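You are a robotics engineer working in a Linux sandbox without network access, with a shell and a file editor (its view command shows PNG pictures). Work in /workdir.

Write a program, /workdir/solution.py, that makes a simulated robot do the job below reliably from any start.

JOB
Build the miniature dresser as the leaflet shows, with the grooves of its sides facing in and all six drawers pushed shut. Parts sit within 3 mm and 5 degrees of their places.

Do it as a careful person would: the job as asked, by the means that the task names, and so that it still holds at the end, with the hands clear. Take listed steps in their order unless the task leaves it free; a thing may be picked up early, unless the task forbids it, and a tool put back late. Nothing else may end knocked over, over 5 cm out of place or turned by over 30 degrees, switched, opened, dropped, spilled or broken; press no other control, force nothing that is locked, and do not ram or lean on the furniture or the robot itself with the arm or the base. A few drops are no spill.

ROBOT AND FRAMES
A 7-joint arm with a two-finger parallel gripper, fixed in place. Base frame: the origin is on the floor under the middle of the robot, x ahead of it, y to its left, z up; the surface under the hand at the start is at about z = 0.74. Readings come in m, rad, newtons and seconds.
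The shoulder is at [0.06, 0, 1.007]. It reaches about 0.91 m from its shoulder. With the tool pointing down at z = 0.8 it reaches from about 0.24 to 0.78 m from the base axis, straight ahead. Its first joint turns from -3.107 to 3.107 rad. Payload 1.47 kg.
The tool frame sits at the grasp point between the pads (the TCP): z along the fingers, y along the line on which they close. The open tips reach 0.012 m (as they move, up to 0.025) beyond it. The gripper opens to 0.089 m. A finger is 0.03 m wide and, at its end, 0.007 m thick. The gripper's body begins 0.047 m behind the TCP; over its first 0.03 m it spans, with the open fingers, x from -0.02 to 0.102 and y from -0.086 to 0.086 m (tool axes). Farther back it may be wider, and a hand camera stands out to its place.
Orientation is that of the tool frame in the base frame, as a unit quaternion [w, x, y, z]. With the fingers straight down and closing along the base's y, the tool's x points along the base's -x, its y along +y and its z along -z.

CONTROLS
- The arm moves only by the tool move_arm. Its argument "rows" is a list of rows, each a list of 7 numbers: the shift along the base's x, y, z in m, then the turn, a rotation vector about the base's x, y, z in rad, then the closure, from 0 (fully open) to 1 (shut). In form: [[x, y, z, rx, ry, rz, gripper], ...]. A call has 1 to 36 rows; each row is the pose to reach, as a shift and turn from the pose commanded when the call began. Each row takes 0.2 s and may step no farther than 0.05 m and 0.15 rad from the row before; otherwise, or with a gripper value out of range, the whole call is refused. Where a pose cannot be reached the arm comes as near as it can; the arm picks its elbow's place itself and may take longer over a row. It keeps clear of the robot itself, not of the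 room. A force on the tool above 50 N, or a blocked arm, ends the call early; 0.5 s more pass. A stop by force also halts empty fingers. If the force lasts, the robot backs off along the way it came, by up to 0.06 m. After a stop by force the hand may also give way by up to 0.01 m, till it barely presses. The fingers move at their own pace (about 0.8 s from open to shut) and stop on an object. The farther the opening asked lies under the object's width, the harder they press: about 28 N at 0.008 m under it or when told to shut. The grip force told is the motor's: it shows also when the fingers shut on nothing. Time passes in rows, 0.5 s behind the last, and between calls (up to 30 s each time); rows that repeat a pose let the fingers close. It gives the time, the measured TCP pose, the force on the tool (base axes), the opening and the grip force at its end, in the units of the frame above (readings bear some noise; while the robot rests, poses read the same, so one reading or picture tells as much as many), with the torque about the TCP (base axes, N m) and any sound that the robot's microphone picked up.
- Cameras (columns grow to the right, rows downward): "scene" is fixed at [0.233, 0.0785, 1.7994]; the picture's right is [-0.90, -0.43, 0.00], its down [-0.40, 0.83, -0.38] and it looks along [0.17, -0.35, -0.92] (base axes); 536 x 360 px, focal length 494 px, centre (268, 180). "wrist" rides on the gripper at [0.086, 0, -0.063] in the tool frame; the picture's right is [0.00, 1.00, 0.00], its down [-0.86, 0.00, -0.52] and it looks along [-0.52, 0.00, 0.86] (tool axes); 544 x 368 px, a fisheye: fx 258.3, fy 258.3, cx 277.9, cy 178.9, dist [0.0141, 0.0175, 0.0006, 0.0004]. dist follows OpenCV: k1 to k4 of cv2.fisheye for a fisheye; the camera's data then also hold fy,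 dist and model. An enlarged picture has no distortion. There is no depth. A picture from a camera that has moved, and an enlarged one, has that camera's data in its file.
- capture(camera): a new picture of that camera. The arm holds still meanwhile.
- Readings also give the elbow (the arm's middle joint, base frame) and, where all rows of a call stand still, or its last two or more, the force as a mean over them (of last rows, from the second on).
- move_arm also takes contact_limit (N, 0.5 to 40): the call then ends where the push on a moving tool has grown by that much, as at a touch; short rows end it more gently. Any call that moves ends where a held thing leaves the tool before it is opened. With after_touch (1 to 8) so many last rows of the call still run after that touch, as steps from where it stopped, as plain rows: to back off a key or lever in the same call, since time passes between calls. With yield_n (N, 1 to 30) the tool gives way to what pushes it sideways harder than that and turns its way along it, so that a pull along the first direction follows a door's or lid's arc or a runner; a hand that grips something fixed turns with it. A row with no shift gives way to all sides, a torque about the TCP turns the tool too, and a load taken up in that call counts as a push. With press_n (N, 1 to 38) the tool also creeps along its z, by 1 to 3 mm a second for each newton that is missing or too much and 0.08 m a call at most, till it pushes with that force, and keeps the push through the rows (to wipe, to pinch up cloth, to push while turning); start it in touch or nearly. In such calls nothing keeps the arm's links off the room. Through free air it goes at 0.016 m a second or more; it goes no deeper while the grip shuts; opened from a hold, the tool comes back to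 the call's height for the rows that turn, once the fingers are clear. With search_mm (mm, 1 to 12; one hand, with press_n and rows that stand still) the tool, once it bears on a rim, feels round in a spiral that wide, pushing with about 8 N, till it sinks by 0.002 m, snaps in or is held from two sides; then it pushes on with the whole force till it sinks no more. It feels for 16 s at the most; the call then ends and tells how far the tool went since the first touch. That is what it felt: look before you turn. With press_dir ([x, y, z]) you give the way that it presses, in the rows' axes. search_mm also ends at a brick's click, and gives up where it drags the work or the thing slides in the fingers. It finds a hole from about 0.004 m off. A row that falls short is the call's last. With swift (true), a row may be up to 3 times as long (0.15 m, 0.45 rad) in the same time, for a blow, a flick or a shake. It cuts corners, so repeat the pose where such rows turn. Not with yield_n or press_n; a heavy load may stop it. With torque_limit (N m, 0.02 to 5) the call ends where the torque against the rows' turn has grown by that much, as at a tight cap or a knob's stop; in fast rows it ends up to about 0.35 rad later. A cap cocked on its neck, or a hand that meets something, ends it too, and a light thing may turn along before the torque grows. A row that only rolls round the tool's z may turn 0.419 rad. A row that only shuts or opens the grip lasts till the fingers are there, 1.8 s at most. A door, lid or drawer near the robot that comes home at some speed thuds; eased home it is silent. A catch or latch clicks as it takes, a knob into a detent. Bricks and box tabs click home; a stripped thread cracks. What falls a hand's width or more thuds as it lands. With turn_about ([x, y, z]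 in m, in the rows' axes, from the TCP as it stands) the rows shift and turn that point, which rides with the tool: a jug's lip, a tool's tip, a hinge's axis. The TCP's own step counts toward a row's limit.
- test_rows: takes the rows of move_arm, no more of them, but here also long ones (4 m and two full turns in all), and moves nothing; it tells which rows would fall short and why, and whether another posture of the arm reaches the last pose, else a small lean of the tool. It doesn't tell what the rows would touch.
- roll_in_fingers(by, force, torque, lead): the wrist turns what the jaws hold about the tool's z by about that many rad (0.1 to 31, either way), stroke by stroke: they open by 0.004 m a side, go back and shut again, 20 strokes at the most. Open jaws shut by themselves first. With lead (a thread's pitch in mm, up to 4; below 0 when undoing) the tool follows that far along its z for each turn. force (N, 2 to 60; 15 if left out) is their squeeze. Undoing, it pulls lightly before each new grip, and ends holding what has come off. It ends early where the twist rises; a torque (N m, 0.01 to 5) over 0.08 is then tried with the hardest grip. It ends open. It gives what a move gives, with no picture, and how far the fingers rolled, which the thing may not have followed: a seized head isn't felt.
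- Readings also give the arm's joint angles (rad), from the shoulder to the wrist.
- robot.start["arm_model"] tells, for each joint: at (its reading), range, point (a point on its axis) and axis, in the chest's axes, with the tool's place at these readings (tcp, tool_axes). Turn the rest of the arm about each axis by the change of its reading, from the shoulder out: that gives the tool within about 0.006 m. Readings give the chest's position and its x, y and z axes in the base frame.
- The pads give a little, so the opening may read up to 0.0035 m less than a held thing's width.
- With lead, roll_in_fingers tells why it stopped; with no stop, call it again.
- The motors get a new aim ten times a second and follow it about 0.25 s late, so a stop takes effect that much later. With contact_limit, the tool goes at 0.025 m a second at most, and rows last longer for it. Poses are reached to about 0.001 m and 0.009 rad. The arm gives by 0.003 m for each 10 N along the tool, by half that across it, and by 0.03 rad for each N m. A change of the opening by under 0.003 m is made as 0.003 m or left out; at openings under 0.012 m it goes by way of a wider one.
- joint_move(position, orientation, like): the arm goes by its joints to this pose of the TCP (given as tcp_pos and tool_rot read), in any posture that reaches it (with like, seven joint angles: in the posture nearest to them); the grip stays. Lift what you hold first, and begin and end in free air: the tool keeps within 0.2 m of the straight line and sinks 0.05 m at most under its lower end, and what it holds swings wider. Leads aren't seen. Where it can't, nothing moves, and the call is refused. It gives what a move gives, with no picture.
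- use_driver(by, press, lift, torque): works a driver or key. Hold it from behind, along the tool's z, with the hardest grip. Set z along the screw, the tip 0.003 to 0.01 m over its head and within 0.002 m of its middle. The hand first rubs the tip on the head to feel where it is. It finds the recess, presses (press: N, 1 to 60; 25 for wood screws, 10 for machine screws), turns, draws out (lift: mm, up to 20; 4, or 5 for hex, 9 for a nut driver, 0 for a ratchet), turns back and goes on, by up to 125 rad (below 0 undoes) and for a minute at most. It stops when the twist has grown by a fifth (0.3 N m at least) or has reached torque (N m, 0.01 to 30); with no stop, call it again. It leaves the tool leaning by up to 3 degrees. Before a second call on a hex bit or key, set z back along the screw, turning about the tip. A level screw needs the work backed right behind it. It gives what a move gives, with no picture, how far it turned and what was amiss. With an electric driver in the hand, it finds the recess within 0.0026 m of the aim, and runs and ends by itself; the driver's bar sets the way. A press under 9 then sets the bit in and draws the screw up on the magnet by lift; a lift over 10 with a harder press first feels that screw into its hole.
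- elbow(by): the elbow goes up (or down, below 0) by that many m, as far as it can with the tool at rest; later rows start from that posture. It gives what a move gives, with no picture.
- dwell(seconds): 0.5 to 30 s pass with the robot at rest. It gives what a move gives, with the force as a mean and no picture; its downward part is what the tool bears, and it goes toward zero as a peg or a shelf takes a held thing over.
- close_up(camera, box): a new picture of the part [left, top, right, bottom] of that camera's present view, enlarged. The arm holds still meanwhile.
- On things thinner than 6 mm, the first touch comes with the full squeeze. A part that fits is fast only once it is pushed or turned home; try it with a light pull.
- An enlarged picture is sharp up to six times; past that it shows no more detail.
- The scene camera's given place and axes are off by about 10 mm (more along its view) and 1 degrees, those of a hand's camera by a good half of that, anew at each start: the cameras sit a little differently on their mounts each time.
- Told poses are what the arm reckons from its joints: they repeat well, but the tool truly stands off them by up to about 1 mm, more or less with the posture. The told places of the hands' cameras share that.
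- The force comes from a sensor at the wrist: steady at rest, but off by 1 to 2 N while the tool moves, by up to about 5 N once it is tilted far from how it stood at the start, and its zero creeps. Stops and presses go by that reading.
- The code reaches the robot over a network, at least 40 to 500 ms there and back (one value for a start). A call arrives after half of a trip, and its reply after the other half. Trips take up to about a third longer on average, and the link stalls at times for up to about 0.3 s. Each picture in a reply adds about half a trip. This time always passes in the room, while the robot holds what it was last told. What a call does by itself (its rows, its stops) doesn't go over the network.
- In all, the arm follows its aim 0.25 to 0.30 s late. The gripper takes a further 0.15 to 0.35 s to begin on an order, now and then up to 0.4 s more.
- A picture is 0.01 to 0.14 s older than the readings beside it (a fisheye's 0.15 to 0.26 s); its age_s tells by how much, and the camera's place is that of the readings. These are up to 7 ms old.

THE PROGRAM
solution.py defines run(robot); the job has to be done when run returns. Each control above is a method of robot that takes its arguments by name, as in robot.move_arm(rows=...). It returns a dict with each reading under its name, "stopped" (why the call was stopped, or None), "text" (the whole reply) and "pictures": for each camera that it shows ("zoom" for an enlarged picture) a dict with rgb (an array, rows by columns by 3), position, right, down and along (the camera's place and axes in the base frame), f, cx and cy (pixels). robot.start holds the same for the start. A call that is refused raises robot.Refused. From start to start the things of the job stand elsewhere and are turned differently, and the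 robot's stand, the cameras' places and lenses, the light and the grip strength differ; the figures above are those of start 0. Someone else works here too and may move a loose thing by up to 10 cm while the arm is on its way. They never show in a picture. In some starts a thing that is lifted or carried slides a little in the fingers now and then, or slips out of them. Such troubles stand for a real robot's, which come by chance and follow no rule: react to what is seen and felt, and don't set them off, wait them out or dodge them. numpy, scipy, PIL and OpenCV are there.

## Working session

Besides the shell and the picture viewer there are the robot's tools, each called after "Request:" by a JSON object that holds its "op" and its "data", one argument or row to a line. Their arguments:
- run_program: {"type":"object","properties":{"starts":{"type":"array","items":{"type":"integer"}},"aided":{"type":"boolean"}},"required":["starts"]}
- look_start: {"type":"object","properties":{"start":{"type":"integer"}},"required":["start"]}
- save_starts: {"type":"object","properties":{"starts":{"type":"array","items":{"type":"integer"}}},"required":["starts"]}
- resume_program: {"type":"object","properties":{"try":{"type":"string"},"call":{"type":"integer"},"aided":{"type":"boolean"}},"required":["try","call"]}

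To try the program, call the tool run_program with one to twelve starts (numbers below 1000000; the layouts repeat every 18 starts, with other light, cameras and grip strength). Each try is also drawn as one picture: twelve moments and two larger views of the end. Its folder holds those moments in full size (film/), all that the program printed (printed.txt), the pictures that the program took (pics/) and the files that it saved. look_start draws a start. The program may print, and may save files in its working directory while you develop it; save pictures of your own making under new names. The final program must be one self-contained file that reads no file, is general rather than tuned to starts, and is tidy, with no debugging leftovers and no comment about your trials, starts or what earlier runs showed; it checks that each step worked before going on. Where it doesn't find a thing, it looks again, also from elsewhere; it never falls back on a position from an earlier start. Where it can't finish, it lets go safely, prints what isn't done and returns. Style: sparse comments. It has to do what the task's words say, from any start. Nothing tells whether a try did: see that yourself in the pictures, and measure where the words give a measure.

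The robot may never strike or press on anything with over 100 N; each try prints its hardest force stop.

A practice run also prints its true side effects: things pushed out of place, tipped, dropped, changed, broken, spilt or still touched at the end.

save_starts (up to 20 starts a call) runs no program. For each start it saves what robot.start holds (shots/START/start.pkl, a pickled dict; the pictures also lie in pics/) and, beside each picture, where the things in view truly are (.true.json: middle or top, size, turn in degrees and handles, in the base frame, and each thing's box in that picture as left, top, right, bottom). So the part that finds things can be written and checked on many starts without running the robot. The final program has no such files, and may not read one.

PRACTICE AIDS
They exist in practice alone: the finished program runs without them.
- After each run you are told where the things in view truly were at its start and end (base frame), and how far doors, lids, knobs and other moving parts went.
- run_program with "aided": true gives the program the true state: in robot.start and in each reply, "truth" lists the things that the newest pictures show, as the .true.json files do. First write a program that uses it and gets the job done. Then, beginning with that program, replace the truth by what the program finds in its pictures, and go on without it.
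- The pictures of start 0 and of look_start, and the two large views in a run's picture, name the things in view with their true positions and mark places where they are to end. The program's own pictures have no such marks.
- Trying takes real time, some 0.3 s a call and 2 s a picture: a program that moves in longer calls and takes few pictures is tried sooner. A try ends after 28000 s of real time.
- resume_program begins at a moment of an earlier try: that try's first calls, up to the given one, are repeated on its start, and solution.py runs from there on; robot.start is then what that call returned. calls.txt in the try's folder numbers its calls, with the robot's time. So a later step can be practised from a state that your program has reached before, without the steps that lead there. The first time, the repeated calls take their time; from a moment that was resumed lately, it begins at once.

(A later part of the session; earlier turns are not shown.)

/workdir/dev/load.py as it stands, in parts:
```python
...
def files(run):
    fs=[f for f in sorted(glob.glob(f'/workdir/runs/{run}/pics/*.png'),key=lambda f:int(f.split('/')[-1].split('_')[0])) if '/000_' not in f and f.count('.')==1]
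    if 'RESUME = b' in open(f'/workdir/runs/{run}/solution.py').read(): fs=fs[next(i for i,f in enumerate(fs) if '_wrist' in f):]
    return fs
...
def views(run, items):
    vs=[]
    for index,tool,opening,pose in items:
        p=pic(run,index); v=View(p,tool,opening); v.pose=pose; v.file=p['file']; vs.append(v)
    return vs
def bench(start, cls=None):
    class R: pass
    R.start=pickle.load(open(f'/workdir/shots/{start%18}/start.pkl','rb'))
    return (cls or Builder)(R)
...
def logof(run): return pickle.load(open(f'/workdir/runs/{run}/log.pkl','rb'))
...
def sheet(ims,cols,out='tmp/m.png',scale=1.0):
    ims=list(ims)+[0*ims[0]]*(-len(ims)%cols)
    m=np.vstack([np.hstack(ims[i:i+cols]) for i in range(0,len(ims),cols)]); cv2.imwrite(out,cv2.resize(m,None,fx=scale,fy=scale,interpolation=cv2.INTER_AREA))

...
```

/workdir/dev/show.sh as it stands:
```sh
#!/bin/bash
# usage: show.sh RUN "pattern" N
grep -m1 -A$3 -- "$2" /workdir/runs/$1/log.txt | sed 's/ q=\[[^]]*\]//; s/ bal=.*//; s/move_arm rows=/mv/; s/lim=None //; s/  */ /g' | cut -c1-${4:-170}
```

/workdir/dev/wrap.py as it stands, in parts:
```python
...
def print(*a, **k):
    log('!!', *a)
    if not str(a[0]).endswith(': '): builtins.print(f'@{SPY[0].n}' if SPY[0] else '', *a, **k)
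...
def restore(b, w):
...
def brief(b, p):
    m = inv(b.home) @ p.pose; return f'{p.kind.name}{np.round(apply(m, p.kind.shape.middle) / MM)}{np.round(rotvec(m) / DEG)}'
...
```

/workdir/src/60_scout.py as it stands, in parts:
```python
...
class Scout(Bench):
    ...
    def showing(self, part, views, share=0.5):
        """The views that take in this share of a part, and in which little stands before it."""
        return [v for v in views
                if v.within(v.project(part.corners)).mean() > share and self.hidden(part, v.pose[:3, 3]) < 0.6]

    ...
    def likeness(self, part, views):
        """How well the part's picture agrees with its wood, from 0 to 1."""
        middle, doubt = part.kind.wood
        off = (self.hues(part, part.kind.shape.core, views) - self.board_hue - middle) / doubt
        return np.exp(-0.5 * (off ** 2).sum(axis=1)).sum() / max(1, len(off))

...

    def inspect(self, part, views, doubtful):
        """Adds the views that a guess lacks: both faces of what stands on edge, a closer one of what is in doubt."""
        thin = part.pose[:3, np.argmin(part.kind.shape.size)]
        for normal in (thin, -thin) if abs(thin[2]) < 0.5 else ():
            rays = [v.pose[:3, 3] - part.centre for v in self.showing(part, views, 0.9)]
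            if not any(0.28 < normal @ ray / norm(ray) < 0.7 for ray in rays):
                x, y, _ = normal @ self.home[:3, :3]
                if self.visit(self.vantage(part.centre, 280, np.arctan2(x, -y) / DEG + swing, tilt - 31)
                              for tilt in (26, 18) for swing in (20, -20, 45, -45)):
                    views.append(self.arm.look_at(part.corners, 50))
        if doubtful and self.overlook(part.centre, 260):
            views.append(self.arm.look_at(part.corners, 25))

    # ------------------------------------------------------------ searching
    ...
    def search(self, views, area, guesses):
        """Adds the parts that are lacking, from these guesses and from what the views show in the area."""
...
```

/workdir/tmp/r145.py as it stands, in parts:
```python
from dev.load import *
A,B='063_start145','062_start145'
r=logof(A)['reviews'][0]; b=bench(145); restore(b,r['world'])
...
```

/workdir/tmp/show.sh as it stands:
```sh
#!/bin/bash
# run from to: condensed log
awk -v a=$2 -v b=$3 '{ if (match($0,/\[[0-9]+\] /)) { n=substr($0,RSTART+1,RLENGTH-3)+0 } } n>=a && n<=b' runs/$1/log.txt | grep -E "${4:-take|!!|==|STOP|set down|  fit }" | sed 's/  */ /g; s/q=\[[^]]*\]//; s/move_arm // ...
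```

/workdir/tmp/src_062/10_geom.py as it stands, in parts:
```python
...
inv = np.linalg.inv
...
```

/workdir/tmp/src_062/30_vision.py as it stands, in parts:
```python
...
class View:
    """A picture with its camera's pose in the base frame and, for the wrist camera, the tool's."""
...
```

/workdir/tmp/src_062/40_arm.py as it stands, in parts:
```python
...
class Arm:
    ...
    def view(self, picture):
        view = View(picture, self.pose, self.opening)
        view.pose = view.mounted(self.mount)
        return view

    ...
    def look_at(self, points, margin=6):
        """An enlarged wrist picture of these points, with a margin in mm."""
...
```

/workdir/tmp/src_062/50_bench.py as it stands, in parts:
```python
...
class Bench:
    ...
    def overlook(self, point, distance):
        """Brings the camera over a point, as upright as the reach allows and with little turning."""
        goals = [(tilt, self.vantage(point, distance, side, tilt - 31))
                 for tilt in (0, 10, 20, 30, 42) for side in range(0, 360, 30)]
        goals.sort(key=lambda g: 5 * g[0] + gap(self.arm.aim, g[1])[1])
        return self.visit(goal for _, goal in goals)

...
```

View /workdir/tmp/m.png

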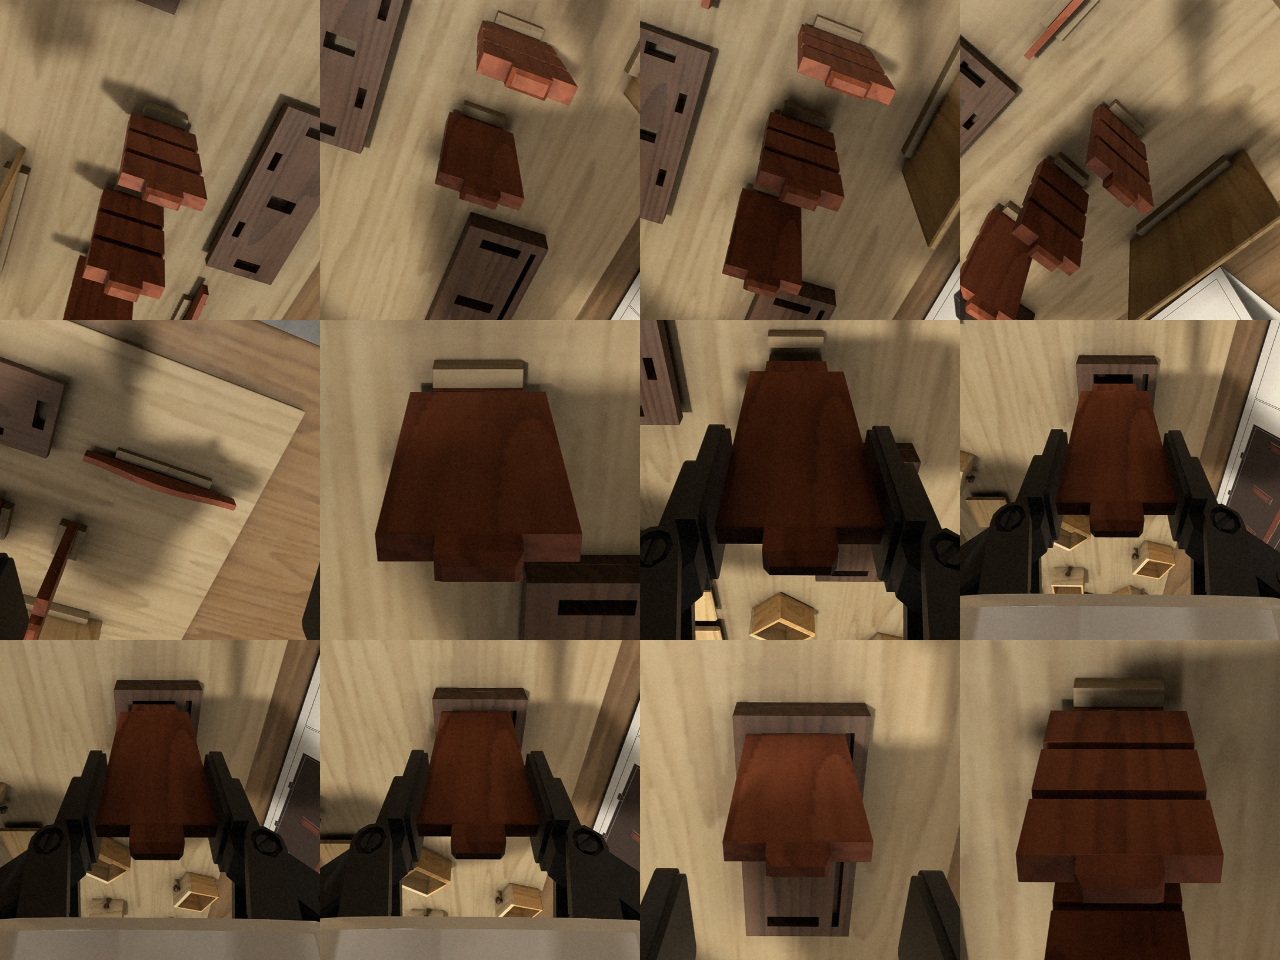

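```bash
cd /workdir && python3 - <<'E'
import sys; sys.path.insert(0,'/workdir')
from dev.load import *
fs=files('062_start145')
ims=[cv2.putText(cv2.resize(cv2.imread(fs[i]),(256,256)),fs[i].split('/')[-1][:3],(4,20),0,0.6,(0,255,255),2) for i in list(range(73,98))]
sheet(ims,5)
E
cat > tmp/r145c.py <<'E'
from dev.load import *
A,B='063_start145','062_start145'
r=logof(A)['reviews'][0]; b=bench(145); restore(b,r['world'])
va=views(A,r['views'])
vs=[]
for v,it in zip(va,r['views']):
    p=pic(B,it[0]); w=View(p,None)
    if it[0]<=16:
        d=w.told@inv(v.told); w.tool,w.opening,w.pose=d@v.tool,v.opening,d@v.pose
    else:
        # mount error is constant in the tool frame: approximate with the camera's frame
        w.pose=w.told@inv(v.told)@v.pose
    vs.append(w)
b.inspect=lambda p,v,d: print('   inspect',brief(b,p),d)
j=b.judge
def judge(p,v):
    q=j(p,v)
    if q>0.45 and p.kind.name in('shelf',): print(f'  {q:.2f}',brief(b,p),f'like {b.likeness(p,v):.2f}')
    return q
b.judge=judge
b.search(vs,r['area'],[])
print([brief(b,p) for p in b.parts])
E
python3 -m tmp.r145c | tail -32
```

```text
   0.48 shelf[250.  62.  -8.][  1.   0. 159.] like 0.61
   0.61 shelf[ 215. -157.   -9.][ 0. -1.  0.] like 0.77
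   0.60 shelf[ 136. -157.   -9.][ 0.  0. -0.] like 0.70
   0.48 shelf[330. -74.  -8.][ 0.  0. 88.] like 0.60
   0.53 shelf[ 295. -155.   -8.][-1. -0. -0.] like 0.80
   0.62 shelf[ 376. -156.   -9.][ 0. -0.  0.] like 0.79
    inspect drawer[166. -63.  -7.][ 0. -0. 47.] False
    inspect divider[-214.  -54.   36.][ 0. -0. -0.] False
    inspect drawer[251.  62.  -7.][  0.   0. -21.] False
    inspect side[-279.  -54.   36.][ 0. -0. -0.] False
    inspect drawer[  57. -189.   -7.][  1.  -0. 155.] False
    inspect top[-175. -157.   -6.][ 0. -0. -0.] False
    inspect rail[-334. -139.   -5.][1. 0. 0.] False
    inspect drawer[405.  35.  -7.][ 1.  0. 46.] False
    inspect back[-270.   33.   31.][ 4.  0. -0.] False
    inspect drawer[328. -73.  -7.][ 1.  1. 88.] False
    inspect shelf[ 376. -156.   -9.][ 0. -0.  0.] False
   0.60 shelf[ 376. -156.   -9.][0. 0. 0.] like 0.79
    inspect shelf[ 215. -157.   -9.][ 0. -1.  0.] False
   0.62 shelf[ 215. -157.  -10.][ 1. -2.  0.] like 0.76
    inspect shelf[ 136. -157.   -9.][ 0.  0. -0.] False
   0.61 shelf[ 136. -157.   -9.][ 1.  1. -0.] like 0.70
   0.55 shelf[ 296. -156.  -11.][ -1.   7. 180.] like 0.79
   0.54 shelf[ 296. -155.   -9.][  2.   8. 178.] like 0.79
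   0.56 shelf[ 296. -156.   -9.][   3.    3. -180.] like 0.80
    inspect drawer[425. -62.  -7.][ 13.   9. 150.] False
    inspect shelf[ 296. -156.   -9.][   3.    3. -180.] False
   0.57 shelf[ 296. -156.   -9.][-178.   -0.   -2.] like 0.80
    inspect side[-149.  -54.   36.][ -0.  -0. 180.] True
 ['drawer[166. -63.  -7.][ 0.  0. 47.]', 'divider[-214.  -54.   36.][ -0.  -0. 180.]', 'drawer[251.  62.  -7.][  0.   0. -21.]', 'side[-279.  -54.   36.][   0.    0. -180.]', 'drawer[  58. -189.   -7.][  1.  -0. 155.]', 'top[-175. -157.   -6.][ 0. -0. -0.]', 'rail[-334. -139.   -5.][  -0.    2. -180.]', 'drawer[405.  35.  -7.][   0.   -0. -135.]', 'back[-270.   33.   31.][ 3. -0. -0.]', 'drawer[329. -73.  -7.][ -0.   0. -92.]', 'shelf[ 376. -156.   -9.][0. 0. 0.]', 'shelf[ 215. -157.  -10.][ 1. -2.  0.]', 'shelf[ 136. -157.   -9.][ 1.  1. -0.]', 'drawer[424. -61.  -8.][ 19.   6. 149.]', 'shelf[ 296. -156.   -9.][-178.   -0.   -2.]', 'side[-149.  -54.   36.][ 0.  0. -0.]']
```

View /workdir/tmp/m.png

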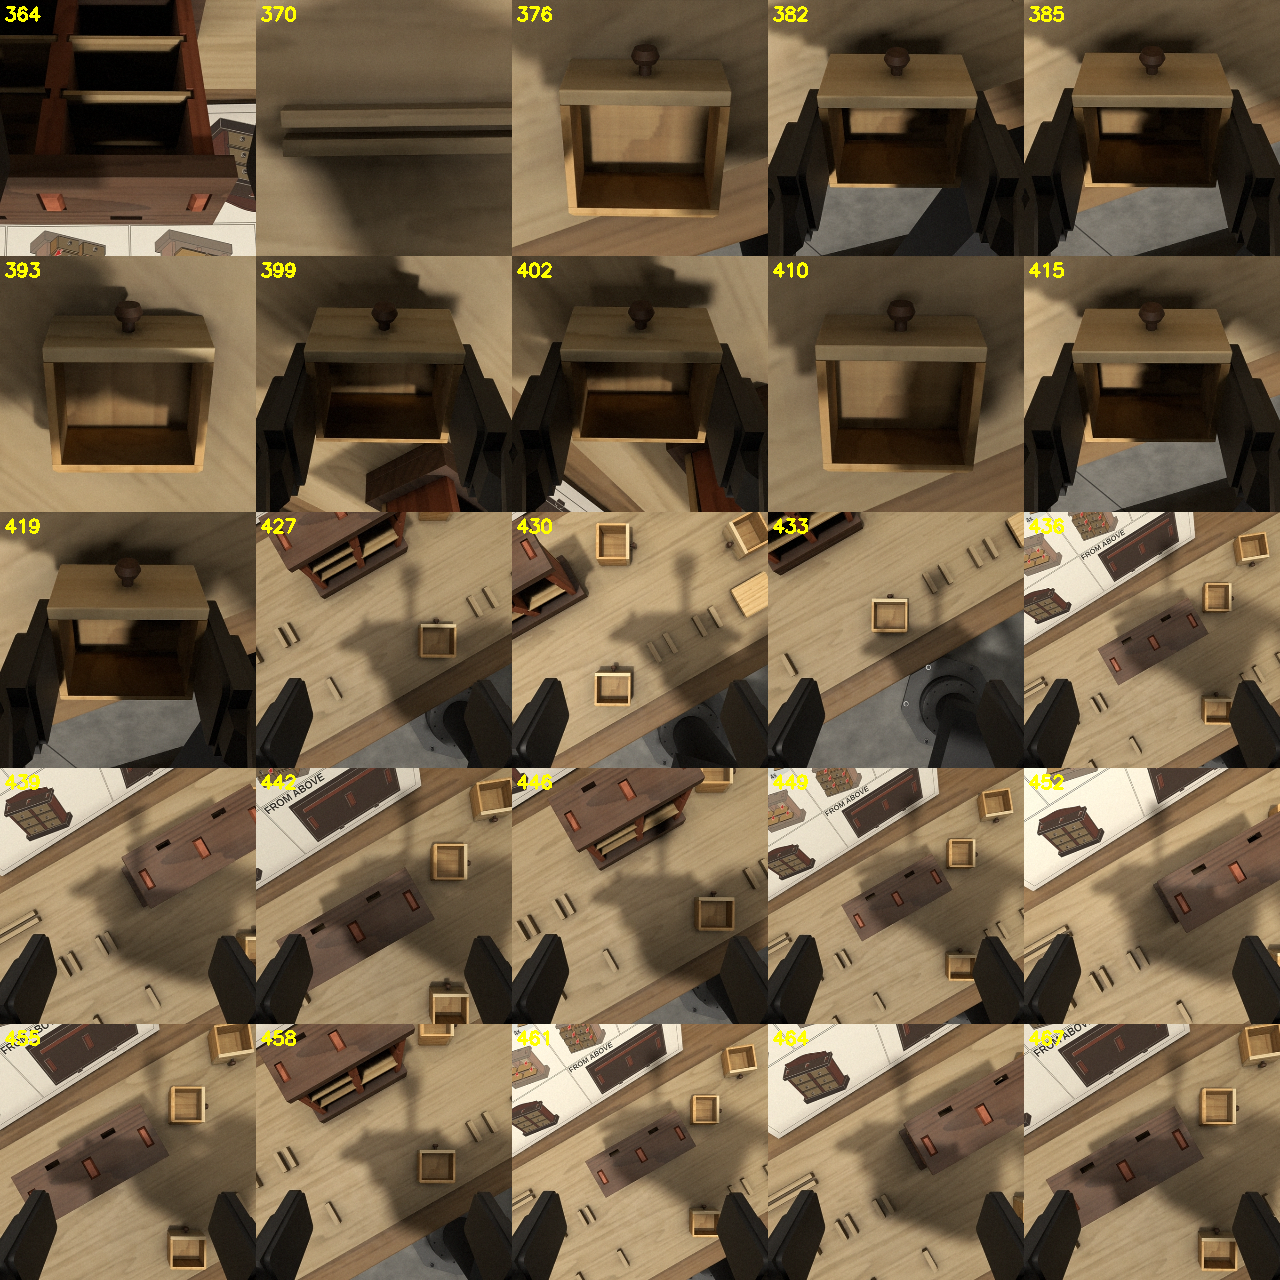

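```bash
cd /workdir && bash tmp/show.sh 061_start129 880 1000 'take|!!|==|STOP|set down|  fit |lim=6|rows=1 ' 190 | head -70; echo; bash tmp/show.sh 061_start121 1025 1060 'take|!!|==|STOP|set down|  fit |lim=6|rows=1 ' 190 | head -30
```

```text
 fit 285 @885 base+: d=[-0.45 0.02 0.16][-0.01 0. -0.04] sup=0.74 bal=0.57 ev=90 n=305
 fit 286 @885 base+: d=[-0.46 1.99 0.16][-0.02 0. -0.06] sup=0.73 bal=0.53 ev=86 n=302
 fit 287 @885 base+: d=[-0.51 1.62 0.07][-0. 0. -0.25] sup=0.36 bal=0.30 ev=11 n=299
 fit 288 @885 base+: d=[1.56 1.76 0.02][-0. 0. -0.18] sup=0.37 bal=0.31 ev=11 n=301
 fit 289 @885 base+: d=[-0.48 1.94 0.05][-0.01 -0. 0.09] sup=0.35 bal=0.28 ev=7 n=300
 fit 290 @885 base+: d=[-0.43 2.02 0.05][-0. -0. 0.23] sup=0.35 bal=0.29 ev=7 n=300
!! lies shelf[ 33. -85. -18.][-174. -31. 1.] shelf[-32. -89. -17.][ 3. -180. -2.]
== upper right shelf mark 885 t=1643
 take shelf[-32. -89. -17.][ 3. -180. -2.] cost 3.19 room 9 g [ -0. -25. 21.] [-0. 0. -1.] [ 1.37 0.25 -0. 2.15 -0.01 0.72 -2.58]
 [888] rows=1 lim=None t=1650.6 p=[156.4 483. 833.1] F=[-0.5 0.1 0.5] w=75.7  
 fit 291 @890 shelf: d=[-0. -0.16 -0.01][-2.09 -0.44 -0.05] sup=0.77 bal=0.52 ev=97 n=373
 [891] rows=12 lim=6.0 t=1655.3 p=[157.7 484.6 774.1] F=[-0.5 0.1 0.6] w=75.7  
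 [892] rows=1 lim=None t=1656.8 p=[158.2 485.6 775.9] F=[0. 0.1 4. ] w=48.8  
 [893] rows=1 lim=None t=1658.1 p=[157.8 484.5 774.2] F=[-0.6 0.1 0.5] w=75.7  
!! upper right shelf: the fingers didn't get hold of the shelf
 [896] rows=1 lim=None t=1664.7 p=[193.3 560.6 961.1] F=[-0.6 0.4 0.7] w=88.9  
 fit 292 @913 base+: d=[ 0.05 -0.03 0.11][-0.01 0. 0.01] sup=0.73 bal=0.54 ev=89 n=314
 fit 293 @913 base+: d=[0.06 1.94 0.11][-0.02 0. -0.01] sup=0.73 bal=0.51 ev=88 n=310
 fit 294 @913 base+: d=[1.87 1.45 0.05][-0. 0.01 -0.39] sup=0.36 bal=0.27 ev=9 n=291
 fit 295 @913 base+: d=[-0.13 1.5 0.06][-0. 0. -0.38] sup=0.36 bal=0.30 ev=9 n=309
 fit 296 @913 base+: d=[-1.9 1.85 0.06][-0.01 -0. 0.12] sup=0.35 bal=0.28 ev=6 n=293
 fit 297 @913 base+: d=[-1.99 1.9 0.04][-0. -0. 0.14] sup=0.34 bal=0.27 ev=5 n=292
== upper right shelf mark 913 t=1695
 take shelf[ 33. -85. -17.][-1. 1. 20.] cost 3.38 room 9 g [ -0. -26. 21.] [ 0. 0.1 -0.99] [ 1.23 0.11 0. 2.36 0.01 0.58 -3.05]
 [916] rows=1 lim=None t=1703.2 p=[210.3 430.9 834.3] F=[-0.3 0.5 0.6] w=75.7  
 fit 298 @918 shelf: d=[ 0.25 -0.29 -0.44][ 0.44 -0.53 -0.04] sup=0.77 bal=0.66 ev=94 n=363
 [919] rows=11 lim=6.0 t=1707.7 p=[211.8 435.4 774. ] F=[-0.3 0.4 0.9] w=75.7  
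 [920] rows=1 lim=None t=1710.2 p=[212.9 435.9 775.2] F=[0.4 0.3 3.4] w=48.8  
 [921] rows=1 lim=None t=1711.2 p=[212. 436. 773.9] F=[-0.2 0.5 0.6] w=74.8  
!! upper right shelf: the fingers didn't get hold of the shelf
 [924] rows=1 lim=None t=1718.5 p=[241.1 515.6 961.1] F=[-0.6 0.7 0.3] w=88.9  
 [937] rows=1 lim=None t=1745.0 p=[258.4 472.7 914.6] F=[-0.2 0.6 0.8] w=88.9  
 fit 299 @945 base+: d=[0.18 0.13 0.08][-0.01 0. -0.02] sup=0.74 bal=0.57 ev=94 n=313
 fit 300 @945 base+: d=[0.17 2.11 0.09][-0.02 0. -0.04] sup=0.73 bal=0.52 ev=88 n=306
 fit 301 @945 base+: d=[0.03 1.69 0.04][-0. 0. -0.33] sup=0.36 bal=0.30 ev=10 n=304
 fit 302 @945 base+: d=[2.03 1.55 0.02][-0. 0. -0.49] sup=0.37 bal=0.25 ev=10 n=289
 fit 303 @945 base+: d=[-1.76 2.06 0.06][-0.01 -0. 0.13] sup=0.34 bal=0.27 ev=5 n=300
 fit 304 @945 base+: d=[-1.84 2.09 0.04][-0. -0. 0.16] sup=0.34 bal=0.28 ev=6 n=300
== upper right shelf mark 945 t=1753
!! make room upper right shelf
 take shelf[299. -36. -3.][172. 11. -44.] cost 1.72 room 9 g [-0. -0. 22.] [ 0. -0. -1.] [ 0.39 0.44 0.03 1.86 0.47 1.14 -2.32]
 [947] rows=1 lim=None t=1761.3 p=[476.3 279.7 838.7] F=[-0.3 0.5 0.4] w=66.0  
 fit 305 @949 shelf: d=[ 0.17 0.62 -0.06][-0.07 0.21 -0.04] sup=0.67 bal=0.56 ev=86 n=387
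 [950] rows=12 lim=6.0 t=1766.0 p=[453.9 297.7 785.5] F=[-0.1 0.6 0.4] w=66.0  
 [951] rows=1 lim=None t=1767.5 p=[454.9 297.3 787.5] F=[ 0.5 -0.3 4.4] w=36.3  
 [952] rows=1 lim=None t=1769.0 p=[454.7 297.2 787.2] F=[0. 0.5 0.6] w=65.6  
!! upper right shelf: the fingers didn't get hold of the shelf
 [955] rows=1 lim=None t=1774.7 p=[488. 336.3 961.3] F=[-0.3 0.4 0.7] w=88.9  
 fit 306 @969 base+: d=[-0.12 -0.3 0.15][-0.01 0. -0. ] sup=0.73 bal=0.57 ev=99 n=361
 fit 307 @969 base+: d=[-0.13 1.68 0.16][-0.02 0. -0.02] sup=0.73 bal=0.55 ev=97 n=359
 fit 308 @969 base+: d=[-0.21 1.32 0.05][-0.01 0. -0.21] sup=0.37 bal=0.28 ev=14 n=352
 fit 309 @969 base+: d=[-0.25 1.3 0.06][-0. 0. -0.28] sup=0.37 bal=0.29 ev=14 n=352
 fit 310 @969 base+: d=[0.43 0.65 0.03][0. 0. 1.01] sup=0.30 bal=0.26 ev=1 n=351
 fit 311 @969 base+: d=[1. 0.9 0.08][0. 0. 2.3] sup=0.36 bal=0.31 ev=9 n=343
== upper right shelf mark 969 t=1804
!! make room upper right shelf
!! drag shelf[ 28. -86. -17.][ 1. -6. -161.] shelf[ 37. -116. -18.][ 0. 0. -162.]
 take shelf[ 28. -86. -17.][ 1. -6. -161.] cost 1.40 room 0 g [-3. -5. 31.] [-0.17 -0.3 -0.94] [ 1.32 0.14 -0.01 2.33 -0.44 0.52 -2.05]
 [972] rows=1 lim=None t=1826.6 p=[209.2 459.9 840.6] F=[-0.2 0.1 0.7] w=20.0  
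 fit 312 @974 shelf: d=[-0.04 -0.25 -1.02][ 3.31 1.07 -0.2 ] sup=0.74 bal=0.56 ev=79 n=347
 [975] rows=23 lim=3.0 t=1833.4 p=[223.5 466. 781.7] F=[0. 0. 1.] w=20.0  STOP stopped in row 22: the force on the tool changed by as much as was asked
== upper right shelf mark 977 t=1839
 take shelf[ 37. -116. -18.][ 0. 0. -162.] cost 3.50 room 9 g [ 0. -25. 21.] [-0. 0. -1.] [ 1.26 0.09 -0. 2.36 0. 0.69 -2.98]
 [979] rows=1 lim=None t=1843.2 p=[193. 411.3 828.1] F=[0.2 0.4 0.6] w=75.7  
 fit 313 @981 shelf: d=[-1.19 2.36 0.5 ][-0.21 0.08 -0.12] sup=0.74 bal=0.58 ev=89 n=371
 [982] rows=12 lim=6.0 t=1847.8 p=[193.7 413.8 772.8] F=[0.1 0.4 0.4] w=75.7  
 [983] rows=1 lim=None t=1850.1 p=[194.1 415.4 776.2] F=[0.1 0.2 5.8] w=48.8  
 [984] rows=1 lim=None t=1852.0 p=[193.9 415.3 776.2] F=[0.1 0.4 0.5] w=75.7  
!! upper right shelf: the fingers didn't get hold of the shelf
 [987] rows=1 lim=None t=1858.0 p=[195.5 513.5 960.4] F=[-0.2 0.5 0.8] w=88.4  

 fit 359 @1033 base+: d=[-0.04 0.56 0.12][ 0. -0. -0.05] sup=0.81 bal=0.61 ev=80 n=257
 fit 360 @1033 base+: d=[-0.04 0.56 0.12][ 0. -0. -0.05] sup=0.81 bal=0.61 ev=80 n=257
 fit 361 @1033 base+: d=[-0.04 0.51 -0.01][-0. -0. -0.02] sup=0.40 bal=0.36 ev=13 n=261
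 fit 362 @1033 base+: d=[-0.02 0.57 -0. ][ 0. -0. 0.02] sup=0.40 bal=0.36 ev=13 n=256
 fit 363 @1033 base+: d=[-0.16 2.48 0.06][-0.01 0.01 -0.59] sup=0.28 bal=0.15 ev=-15 n=398
 fit 364 @1033 base+: d=[ 5.29 2.43 -0.05][-0.01 -0. -0.71] sup=0.29 bal=0.15 ev=-11 n=383
!! lies shelf[144. -57. -17.][137. 113. -2.] shelf[ 24. -146. -6.][ 88. 129. -21.]
== upper right shelf mark 1033 t=2178
 take shelf[144. -57. -17.][137. 113. -2.] cost 5.22 room 9 g [ -0. -26. 22.] [ 0. 0.1 -0.99] [-0.37 -0.06 -0.01 2.52 0.11 0.74 1.3 ]
 [1038] rows=1 lim=None t=2193.9 p=[ 409.8 -124.4 834.9] F=[ 1.1 0. -0.2] w=75.1  
 fit 365 @1040 shelf: d=[ 1.44 -1.65 -1.24][2.7 0.71 0.42] sup=0.86 bal=0.65 ev=107 n=368
 [1041] rows=12 lim=6.0 t=2199.4 p=[ 405.8 -120.7 773.7] F=[ 1. 0.2 -0.2] w=75.1  
 [1042] rows=1 lim=None t=2201.3 p=[ 406.3 -121.1 775.8] F=[-0.1 0.2 1.8] w=47.3  STOP stopped in row 1: the held thing left the tool
 [1043] rows=1 lim=None t=2203.0 p=[ 406.3 -121.1 775.4] F=[1. 0.5 0. ] w=75.1  
!! upper right shelf: the fingers didn't get hold of the shelf
 [1047] rows=1 lim=None t=2211.6 p=[483.5 -20.9 961.4] F=[ 0.7 0.1 -0.3] w=88.7  
 fit 366 @1059 base+: d=[ 0.1 -0.15 0.02][0. 0. 0.01] sup=0.82 bal=0.65 ev=83 n=256
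 fit 367 @1059 base+: d=[ 0.1 -0.15 0.02][0. 0. 0.01] sup=0.82 bal=0.65 ev=83 n=256
 fit 368 @1059 base+: d=[ 0.08 0.75 -0.02][-0. -0. 0.19] sup=0.21 bal=0.17 ev=-11 n=253
 fit 369 @1059 base+: d=[ 3.22 -3.06 0.02][ 0. -0. 9.1] sup=0.35 bal=0.30 ev=4 n=270
 fit 370 @1059 base+: d=[0.22 3.47 0.11][ 0.01 -0. -0.06] sup=0.23 bal=0.16 ev=-13 n=321
 fit 371 @1059 base+: d=[ 0.96 4.92 -0.17][-0.01 -0. 1.26] sup=0.27 bal=0.13 ev=-5 n=299
== upper right shelf mark 1059 t=2227
!! make room upper right shelf
 take rail[ -1. -23. 102.][91. 1. 1.] cost 2.56 room 9 g [27. 24. 5.] [ 0. -1. 0.01] [ 0.06 -0.26 -0. 2.35 -0. 1.05 1.6 ]
```

```bash
cd /workdir && for f in runs/05[5-9]_*/log.txt runs/06[0-1]_*/log.txt; do grep -H -B3 -A2 "slid?" $f 2>/dev/null | grep -E "held|slid|!!" | awk -v f=$f '/held/{h=$0} /slid\?/{s=$0; getline n; if (h ~ /rail|back/) print f, h, "|", s, "|", (n ~ /!!/ ? n : "")}' ; done | sed 's/runs\/[0-9a-z_]*\/log.txt[-:]//g; s/  */ /g; s/d=\[[^]]*\]\[[^]]*\]//; s/runs\///; s/\/log.txt//' | cut -c1-200 | grep -E "slid in|rail" | head -50
```

```text
057_start126 fit 312 @652 rail held:  sup=0.57 bal=0.51 ev=18 n=95 | slid? sup 0.59 ev 16 [-1.89 -1.95 6.14] | 
058_start105 fit 67 @168 back held:  sup=0.36 bal=0.32 ev=9 n=130 | slid? sup 0.64 ev 30 [-1.19 0.43 13.66] | !! back: the back has slid in the fingers
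058_start105 fit 84 @195 back held:  sup=0.36 bal=0.28 ev=7 n=113 | slid? sup 0.66 ev 26 [ 9.24 1.27 28.5 ] | !! back: the back has slid in the fingers
058_start127 fit 59 @171 back held:  sup=0.39 bal=0.30 ev=14 n=177 | slid? sup 0.63 ev 38 [ 6.8 0.11 19.31] | !! back: the back has slid in the fingers
060_start119 fit 67 @166 back held:  sup=0.41 bal=0.41 ev=19 n=214 | slid? sup 0.67 ev 45 [-0.13 0.09 14.09] | !! back: the back has slid in the fingers
060_start123 fit 114 @378 rail held:  sup=0.58 bal=0.54 ev=17 n=72 | slid? sup 0.56 ev 15 [0.32 0.67 0.6 ] | 
061_start121 fit 231 @678 rail held:  sup=0.26 bal=0.27 ev=1 n=103 | slid? sup 0.71 ev 29 [0.41 1.69 9.16] | !! rail: the rail has slid in the fingers
061_start121 fit 247 @711 rail held:  sup=0.29 bal=0.20 ev=-0 n=95 | slid? sup 0.37 ev 8 [ 1.63 3.63 13.96] | !! rail: the rail isn't seen in the fingers
061_start121 fit 261 @750 rail held:  sup=0.57 bal=0.32 ev=17 n=147 | slid? sup 0.72 ev 32 [4.44 0.28 2.89] | !! rail: the rail has slid in the fingers
061_start121 fit 274 @784 rail held:  sup=0.13 bal=0.14 ev=-16 n=137 | slid? sup 0.00 ev 0 [ 0.72 -1.86 14.87] | !! rail: the rail isn't seen in the fingers
061_start121 fit 276 @786 rail held:  sup=0.13 bal=0.15 ev=-16 n=141 | slid? sup 0.00 ev 0 [ 2.09 -2.49 16.32] | 
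061_start121 fit 290 @827 rail held:  sup=0.55 bal=0.56 ev=29 n=142 | slid? sup 0.76 ev 43 [ 1.99 -0.28 0.34] | !! rail: the rail has slid in the fingers
061_start128 fit 183 @637 rail held:  sup=0.57 bal=0.55 ev=26 n=228 | slid? sup 0.52 ev 22 [-0.14 1.12 -0.18] | 
061_start128 fit 187 @642 rail held:  sup=0.55 bal=0.51 ev=23 n=224 | slid? sup 0.55 ev 23 [ 1.32 0.5 -0.77] | 
061_start128 fit 193 @654 rail held:  sup=0.55 bal=0.52 ev=22 n=230 | slid? sup 0.56 ev 23 [0.14 0.32 0.18] | 
061_start128 fit 197 @658 rail held:  sup=0.57 bal=0.52 ev=25 n=167 | slid? sup 0.47 ev 18 [-0.44 0.91 -0.38] | 
061_start128 fit 203 @670 rail held:  sup=0.57 bal=0.56 ev=27 n=223 | slid? sup 0.58 ev 26 [-0.55 0.21 -0.17] | 
061_start128 fit 207 @675 rail held:  sup=0.57 bal=0.53 ev=25 n=223 | slid? sup 0.57 ev 24 [ 0.02 0.11 -0.31] | 
061_start128 fit 238 @771 rail held:  sup=0.57 bal=0.54 ev=30 n=234 | slid? sup 0.57 ev 30 [-0.45 -0.02 0.3 ] | 
061_start128 fit 242 @776 rail held:  sup=0.53 bal=0.49 ev=28 n=204 | slid? sup 0.59 ev 35 [-1.08 -0.27 0.18] | 
```

```bash
cd /workdir && bash tmp/show.sh 061_start121 660 835 'take|!!|==|STOP|set down|  fit .*rail|slid' 170 | head -80
```

```text
!! lies rail[ -4. 19. 114.][-0. 0. -1.]
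== rail mark 669 t=1408
 take rail[ -4. 19. 114.][-0. 0. -1.] cost 0.37 room 9 g [ 0. 0. 30.] [ 0. 0. -1.] [ 0.13 -0.12 -0. 2.17 0. 1.09 -1.44]
 fit 226 @673 rail: d=[-0.01 0.06 -0.01][0.65 0. 0.01] sup=0.83 bal=0.51 ev=52 n=170
 fit 227 @673 rail: d=[-0.53 -0. 0.15][ 0. -0.06 0. ] sup=0.87 bal=0.69 ev=56 n=173
 fit 228 @678 rail held: d=[-0.01 0.87 0. ][-1.27 -0. -0.48] sup=0.40 bal=0.26 ev=11 n=116
 fit 229 @678 rail held: d=[2.1 0. 2.49][ 0. -0.41 -0. ] sup=0.52 bal=0.44 ev=17 n=82
 fit 230 @678 rail held: d=[-0.01 0.87 0. ][-1.27 -0. -0.48] sup=0.40 bal=0.26 ev=11 n=116
 fit 231 @678 rail held: d=[ 3.91 0.01 -4.56][-0. -1.89 0. ] sup=0.26 bal=0.27 ev=1 n=103
 slid? sup 0.71 ev 29 [0.41 1.69 9.16]
!! rail: the rail has slid in the fingers
 fit 232 @680 rail held: d=[-0. -0.02 0. ][-0. -0. 0.02] sup=0.70 bal=0.58 ev=30 n=152
 fit 233 @680 rail held: d=[-0.03 0. 0.13][ 0. -0.05 0. ] sup=0.70 bal=0.54 ev=30 n=161
 fit 234 @680 rail held: d=[-0. -0.02 0. ][-0. -0. 0.02] sup=0.70 bal=0.58 ev=30 n=152
 fit 235 @680 rail held: d=[-0.05 0. 0.22][-0. -0.1 0. ] sup=0.70 bal=0.55 ev=30 n=161
 set down [ -4.44 19.34 107.47]
 [681] rows=36 lim=4.0 t=1433.0 p=[487.4 54.4 915.7] F=[0.6 0.5 0.4] w=5.3  STOP stopped in row 10: the force on the tool changed by as much as was asked
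== rail mark 700 t=1472
 take rail[ -4. 20. 114.][-0. -0. -1.] cost 1.77 room 9 g [ 0. 0. 30.] [ 0. 0. -1.] [ 0.13 -0.12 -0. 2.17 -0. 1.09 1.7 ]
 fit 242 @706 rail: d=[-0. 0.06 -0. ][-0.66 -0. -0.07] sup=0.78 bal=0.28 ev=55 n=173
 fit 243 @706 rail: d=[-0.95 -0. -0.17][-0. 0.01 0. ] sup=0.83 bal=0.66 ev=61 n=173
 fit 244 @711 rail held: d=[ 0. 2.04 -0. ][-0.28 0. 0.49] sup=0.30 bal=0.16 ev=0 n=91
 fit 245 @711 rail held: d=[ 0.01 0. -0.05][-0. 0. 0.] sup=0.30 bal=0.16 ev=0 n=92
 fit 246 @711 rail held: d=[ 0. 2.04 -0. ][-0.28 0. 0.49] sup=0.30 bal=0.16 ev=0 n=91
 fit 247 @711 rail held: d=[1.49 0. 0.26][-0. -0.11 0. ] sup=0.29 bal=0.20 ev=-0 n=95
 slid? sup 0.37 ev 8 [ 1.63 3.63 13.96]
!! rail: the rail isn't seen in the fingers
 [712] rows=7 lim=None t=1498.7 p=[487.6 54.1 931.4] F=[0.2 0.5 0. ] w=0.0  STOP stopped in row 1: the held thing left the tool
== rail mark 725 t=1518
 take rail[ -4. 3. 103.][ 0. -127. 127.] cost 1.46 room 9 g [ 0. -24. 11.] [ 0. 1. -0.] [ 0.13 -0.19 -0. 2.27 0. 1.05 1.69]
 fit 254 @729 rail: d=[ 0.11 -0.1 0.32][-0.27 -0.02 0.04] sup=0.82 bal=0.60 ev=68 n=186
 fit 255 @734 rail held: d=[-0.07 -0.51 0.38][-0.05 0.37 -0.37] sup=0.74 bal=0.61 ev=48 n=162
 set down [ -0.89 -18.09 101.7 ]
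 fit 256 @737 rail held: d=[-0.07 -0.72 0.91][ 0.19 0.28 -0.37] sup=0.79 bal=0.64 ev=49 n=152
 [738] rows=13 lim=4.0 t=1538.9 p=[439.8 50.6 920.2] F=[0.4 0.6 0.2] w=11.6  STOP stopped in row 1: the held thing left the tool
 fit 258 @750 rail held: d=[ 0. -0.34 0. ][-1.59 -0. 0.11] sup=0.56 bal=0.28 ev=16 n=133
 fit 259 @750 rail held: d=[0.19 0. 0.24][-0. -0.09 0. ] sup=0.54 bal=0.29 ev=15 n=136
 fit 260 @750 rail held: d=[ 0. -0.34 0. ][-1.59 -0. 0.11] sup=0.56 bal=0.28 ev=16 n=133
 fit 261 @750 rail held: d=[1.57 0.01 0.99][-0. -0.44 0.01] sup=0.57 bal=0.32 ev=17 n=147
 slid? sup 0.72 ev 32 [4.44 0.28 2.89]
!! rail: the rail has slid in the fingers
 fit 262 @752 rail held: d=[-0. -0.01 0.01][-0.03 -0. -0.03] sup=0.79 bal=0.74 ev=37 n=145
 fit 263 @752 rail held: d=[ 0.02 0. -0. ][0. 0.03 0. ] sup=0.70 bal=0.67 ev=30 n=95
 fit 264 @752 rail held: d=[-0. -0.01 0.01][-0.03 -0. -0.03] sup=0.79 bal=0.74 ev=37 n=145
 fit 265 @752 rail held: d=[0.03 0. 0.1 ][0. 0.09 0. ] sup=0.70 bal=0.68 ev=31 n=94
 set down [ -1.78 -16.13 105.9 ]
 [753] rows=36 lim=4.0 t=1571.8 p=[408.8 43. 883.4] F=[ 0.5 -0.5 0.8] w=5.3  STOP stopped in row 19: the force on the tool changed by as much as was asked
== rail mark 775 t=1608
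!! make room rail
 take rail[ 0. -24. 102.][90. 1. 1.] cost 2.12 room 9 g [-27. 24. 6.] [-0. -1. -0.] [ 0.2 -0.25 -0. 2.33 -0. 1.05 1.74]
 fit 272 @779 rail: d=[ 0.25 -0.08 -0.62][ 0.11 -0.25 0.03] sup=0.87 bal=0.57 ev=60 n=184
 fit 273 @784 rail held: d=[-0.35 -1.62 -1.2 ][ 0.31 -0.23 -0.92] sup=0.12 bal=0.11 ev=-19 n=140
 fit 274 @784 rail held: d=[-3.14 -1.44 -0.31][ 0.38 0.57 -1.01] sup=0.13 bal=0.14 ev=-16 n=137
 slid? sup 0.00 ev 0 [ 0.72 -1.86 14.87]
!! rail: the rail isn't seen in the fingers
 fit 275 @786 rail held: d=[-0.24 -1.39 -1.18][ 0.2 -0.21 -1.07] sup=0.13 bal=0.12 ev=-20 n=140
 fit 276 @786 rail held: d=[-2.34 -1.31 -0.74][ 0.31 0.63 -1.08] sup=0.13 bal=0.15 ev=-16 n=141
 slid? sup 0.00 ev 0 [ 2.09 -2.49 16.32]
 set down [ 0.11 -17.54 101.57]
 [787] rows=34 lim=4.0 t=1637.1 p=[444.1 78. 894.5] F=[ 0.1 -0.1 0.5] w=25.2  STOP stopped in row 31: the force on the tool changed by as much as was asked
== rail mark 802 t=1672
 take rail[ -2. -19. 102.][91. 10. 11.] cost 1.55 room 9 g [ 0. -24. 11.] [ 0. 1. -0.] [ 0.14 -0.29 0. 2.38 -0.01 1.02 1.47]
 fit 283 @806 rail: d=[ 0.07 -0.08 0.06][ 0.19 -0.12 0.01] sup=0.80 bal=0.49 ev=64 n=181
 fit 284 @811 rail held: d=[0.6 0.18 0.1 ][ 0.22 0.1 -0.52] sup=0.75 bal=0.60 ev=47 n=154
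 set down [ -0.53 -18.19 101.7 ]
 fit 285 @814 rail held: d=[ 0.15 0.31 -0.07][ 0.32 0.13 -0.5 ] sup=0.78 bal=0.64 ev=52 n=163
 fit 287 @827 rail held: d=[ 0.01 -0.31 0. ][ 0.56 -0.01 -0.11] sup=0.52 bal=0.25 ev=22 n=135
 fit 288 @827 rail held: d=[0.16 0. 0.33][ 0. -0.01 0. ] sup=0.52 bal=0.30 ev=23 n=135
 fit 289 @827 rail held: d=[ 0.01 -0.31 0. ][ 0.56 -0.01 -0.11] sup=0.52 bal=0.25 ev=22 n=135
 fit 290 @827 rail held: d=[ 1.89 -0.01 0.16][-0. 0.11 -0.02] sup=0.55 bal=0.56 ev=29 n=142
 slid? sup 0.76 ev 43 [ 1.99 -0.28 0.34]
!! rail: the rail has slid in the fingers
 fit 291 @829 rail held: d=[-0. -0.09 0.01][-0.12 -0.01 0.14] sup=0.76 bal=0.72 ev=43 n=137
 fit 292 @829 rail held: d=[0.02 0. 0.02][-0. 0.05 0. ] sup=0.77 bal=0.73 ev=44 n=137
 set down [ -1.56 -16.2 105.8 ]
 [830] rows=36 lim=4.0 t=1727.8 p=[412.9 43.1 885.1] F=[ 0.7 -0.5 0.4] w=5.3  STOP stopped in row 17: the force on the tool changed by as much as was asked
```

```bash
cd /workdir && python3 - <<'E'
from tmp.sub import sub
# --- search: closer looks first, then the best wins
sub('src/60_scout.py','''    def inspect(self, part, views, doubtful):
        """Adds the views that a guess lacks: both faces of what stands on edge, a closer one of what is in doubt."""
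''','''    def inspect(self, part, views, doubtful):
        """Adds the views that a guess lacks: both faces of what stands on edge, a close one of what is in doubt."""
''')
sub('src/60_scout.py','''        if doubtful and self.overlook(part.centre, 260):
            views.append(self.arm.look_at(part.corners, 25))
''','''        close = any(view.f > 1.5 * self.arm.lens.f * 2 for view in self.showing(part, views, 0.95))
        if doubtful and not close and self.overlook(part.centre, 260):
            views.append(self.arm.look_at(part.corners, 25))
''')
E
python3 - <<'E'
import sys; sys.path.insert(0,'/workdir')
from dev.load import *
for i in (7,8,12,17,18,19,20,21,22): p=pic('063_start145',i); print(i,round(p['f']),p['rgb'].shape)
r=logof('061_start120')['reviews']
for k,x in enumerate(r[:12]): print(k,[round(pic('061_start120',v[0])['f']) for v in x['views']])
E
```

```text
 7 429 (544, 544, 3)
 8 429 (544, 544, 3)
 12 429 (544, 544, 3)
 17 772 (544, 544, 3)
 18 768 (544, 544, 3)
 19 718 (544, 544, 3)
 20 619 (544, 544, 3)
 21 784 (544, 544, 3)
 22 1068 (544, 544, 3)
 0 [429, 429, 429, 429, 429, 429, 429, 429, 429, 429, 759, 760, 596, 483, 748, 761, 1095, 1095]
 1 [429, 429, 429]
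 2 [429, 429, 429, 762, 1090]
 3 [429, 429, 429, 605, 605]
 4 [429, 429, 429, 658]
 5 [429, 429, 429, 628]
 6 [429, 429, 429, 472, 507, 645, 690, 690, 602]
 7 [429, 429, 429, 511, 534, 608]
 8 [429, 429, 429, 737]
 9 [429, 429, 429]
 10 [429, 429, 429]
 11 [429, 429, 429, 531, 514, 603, 1091]
```

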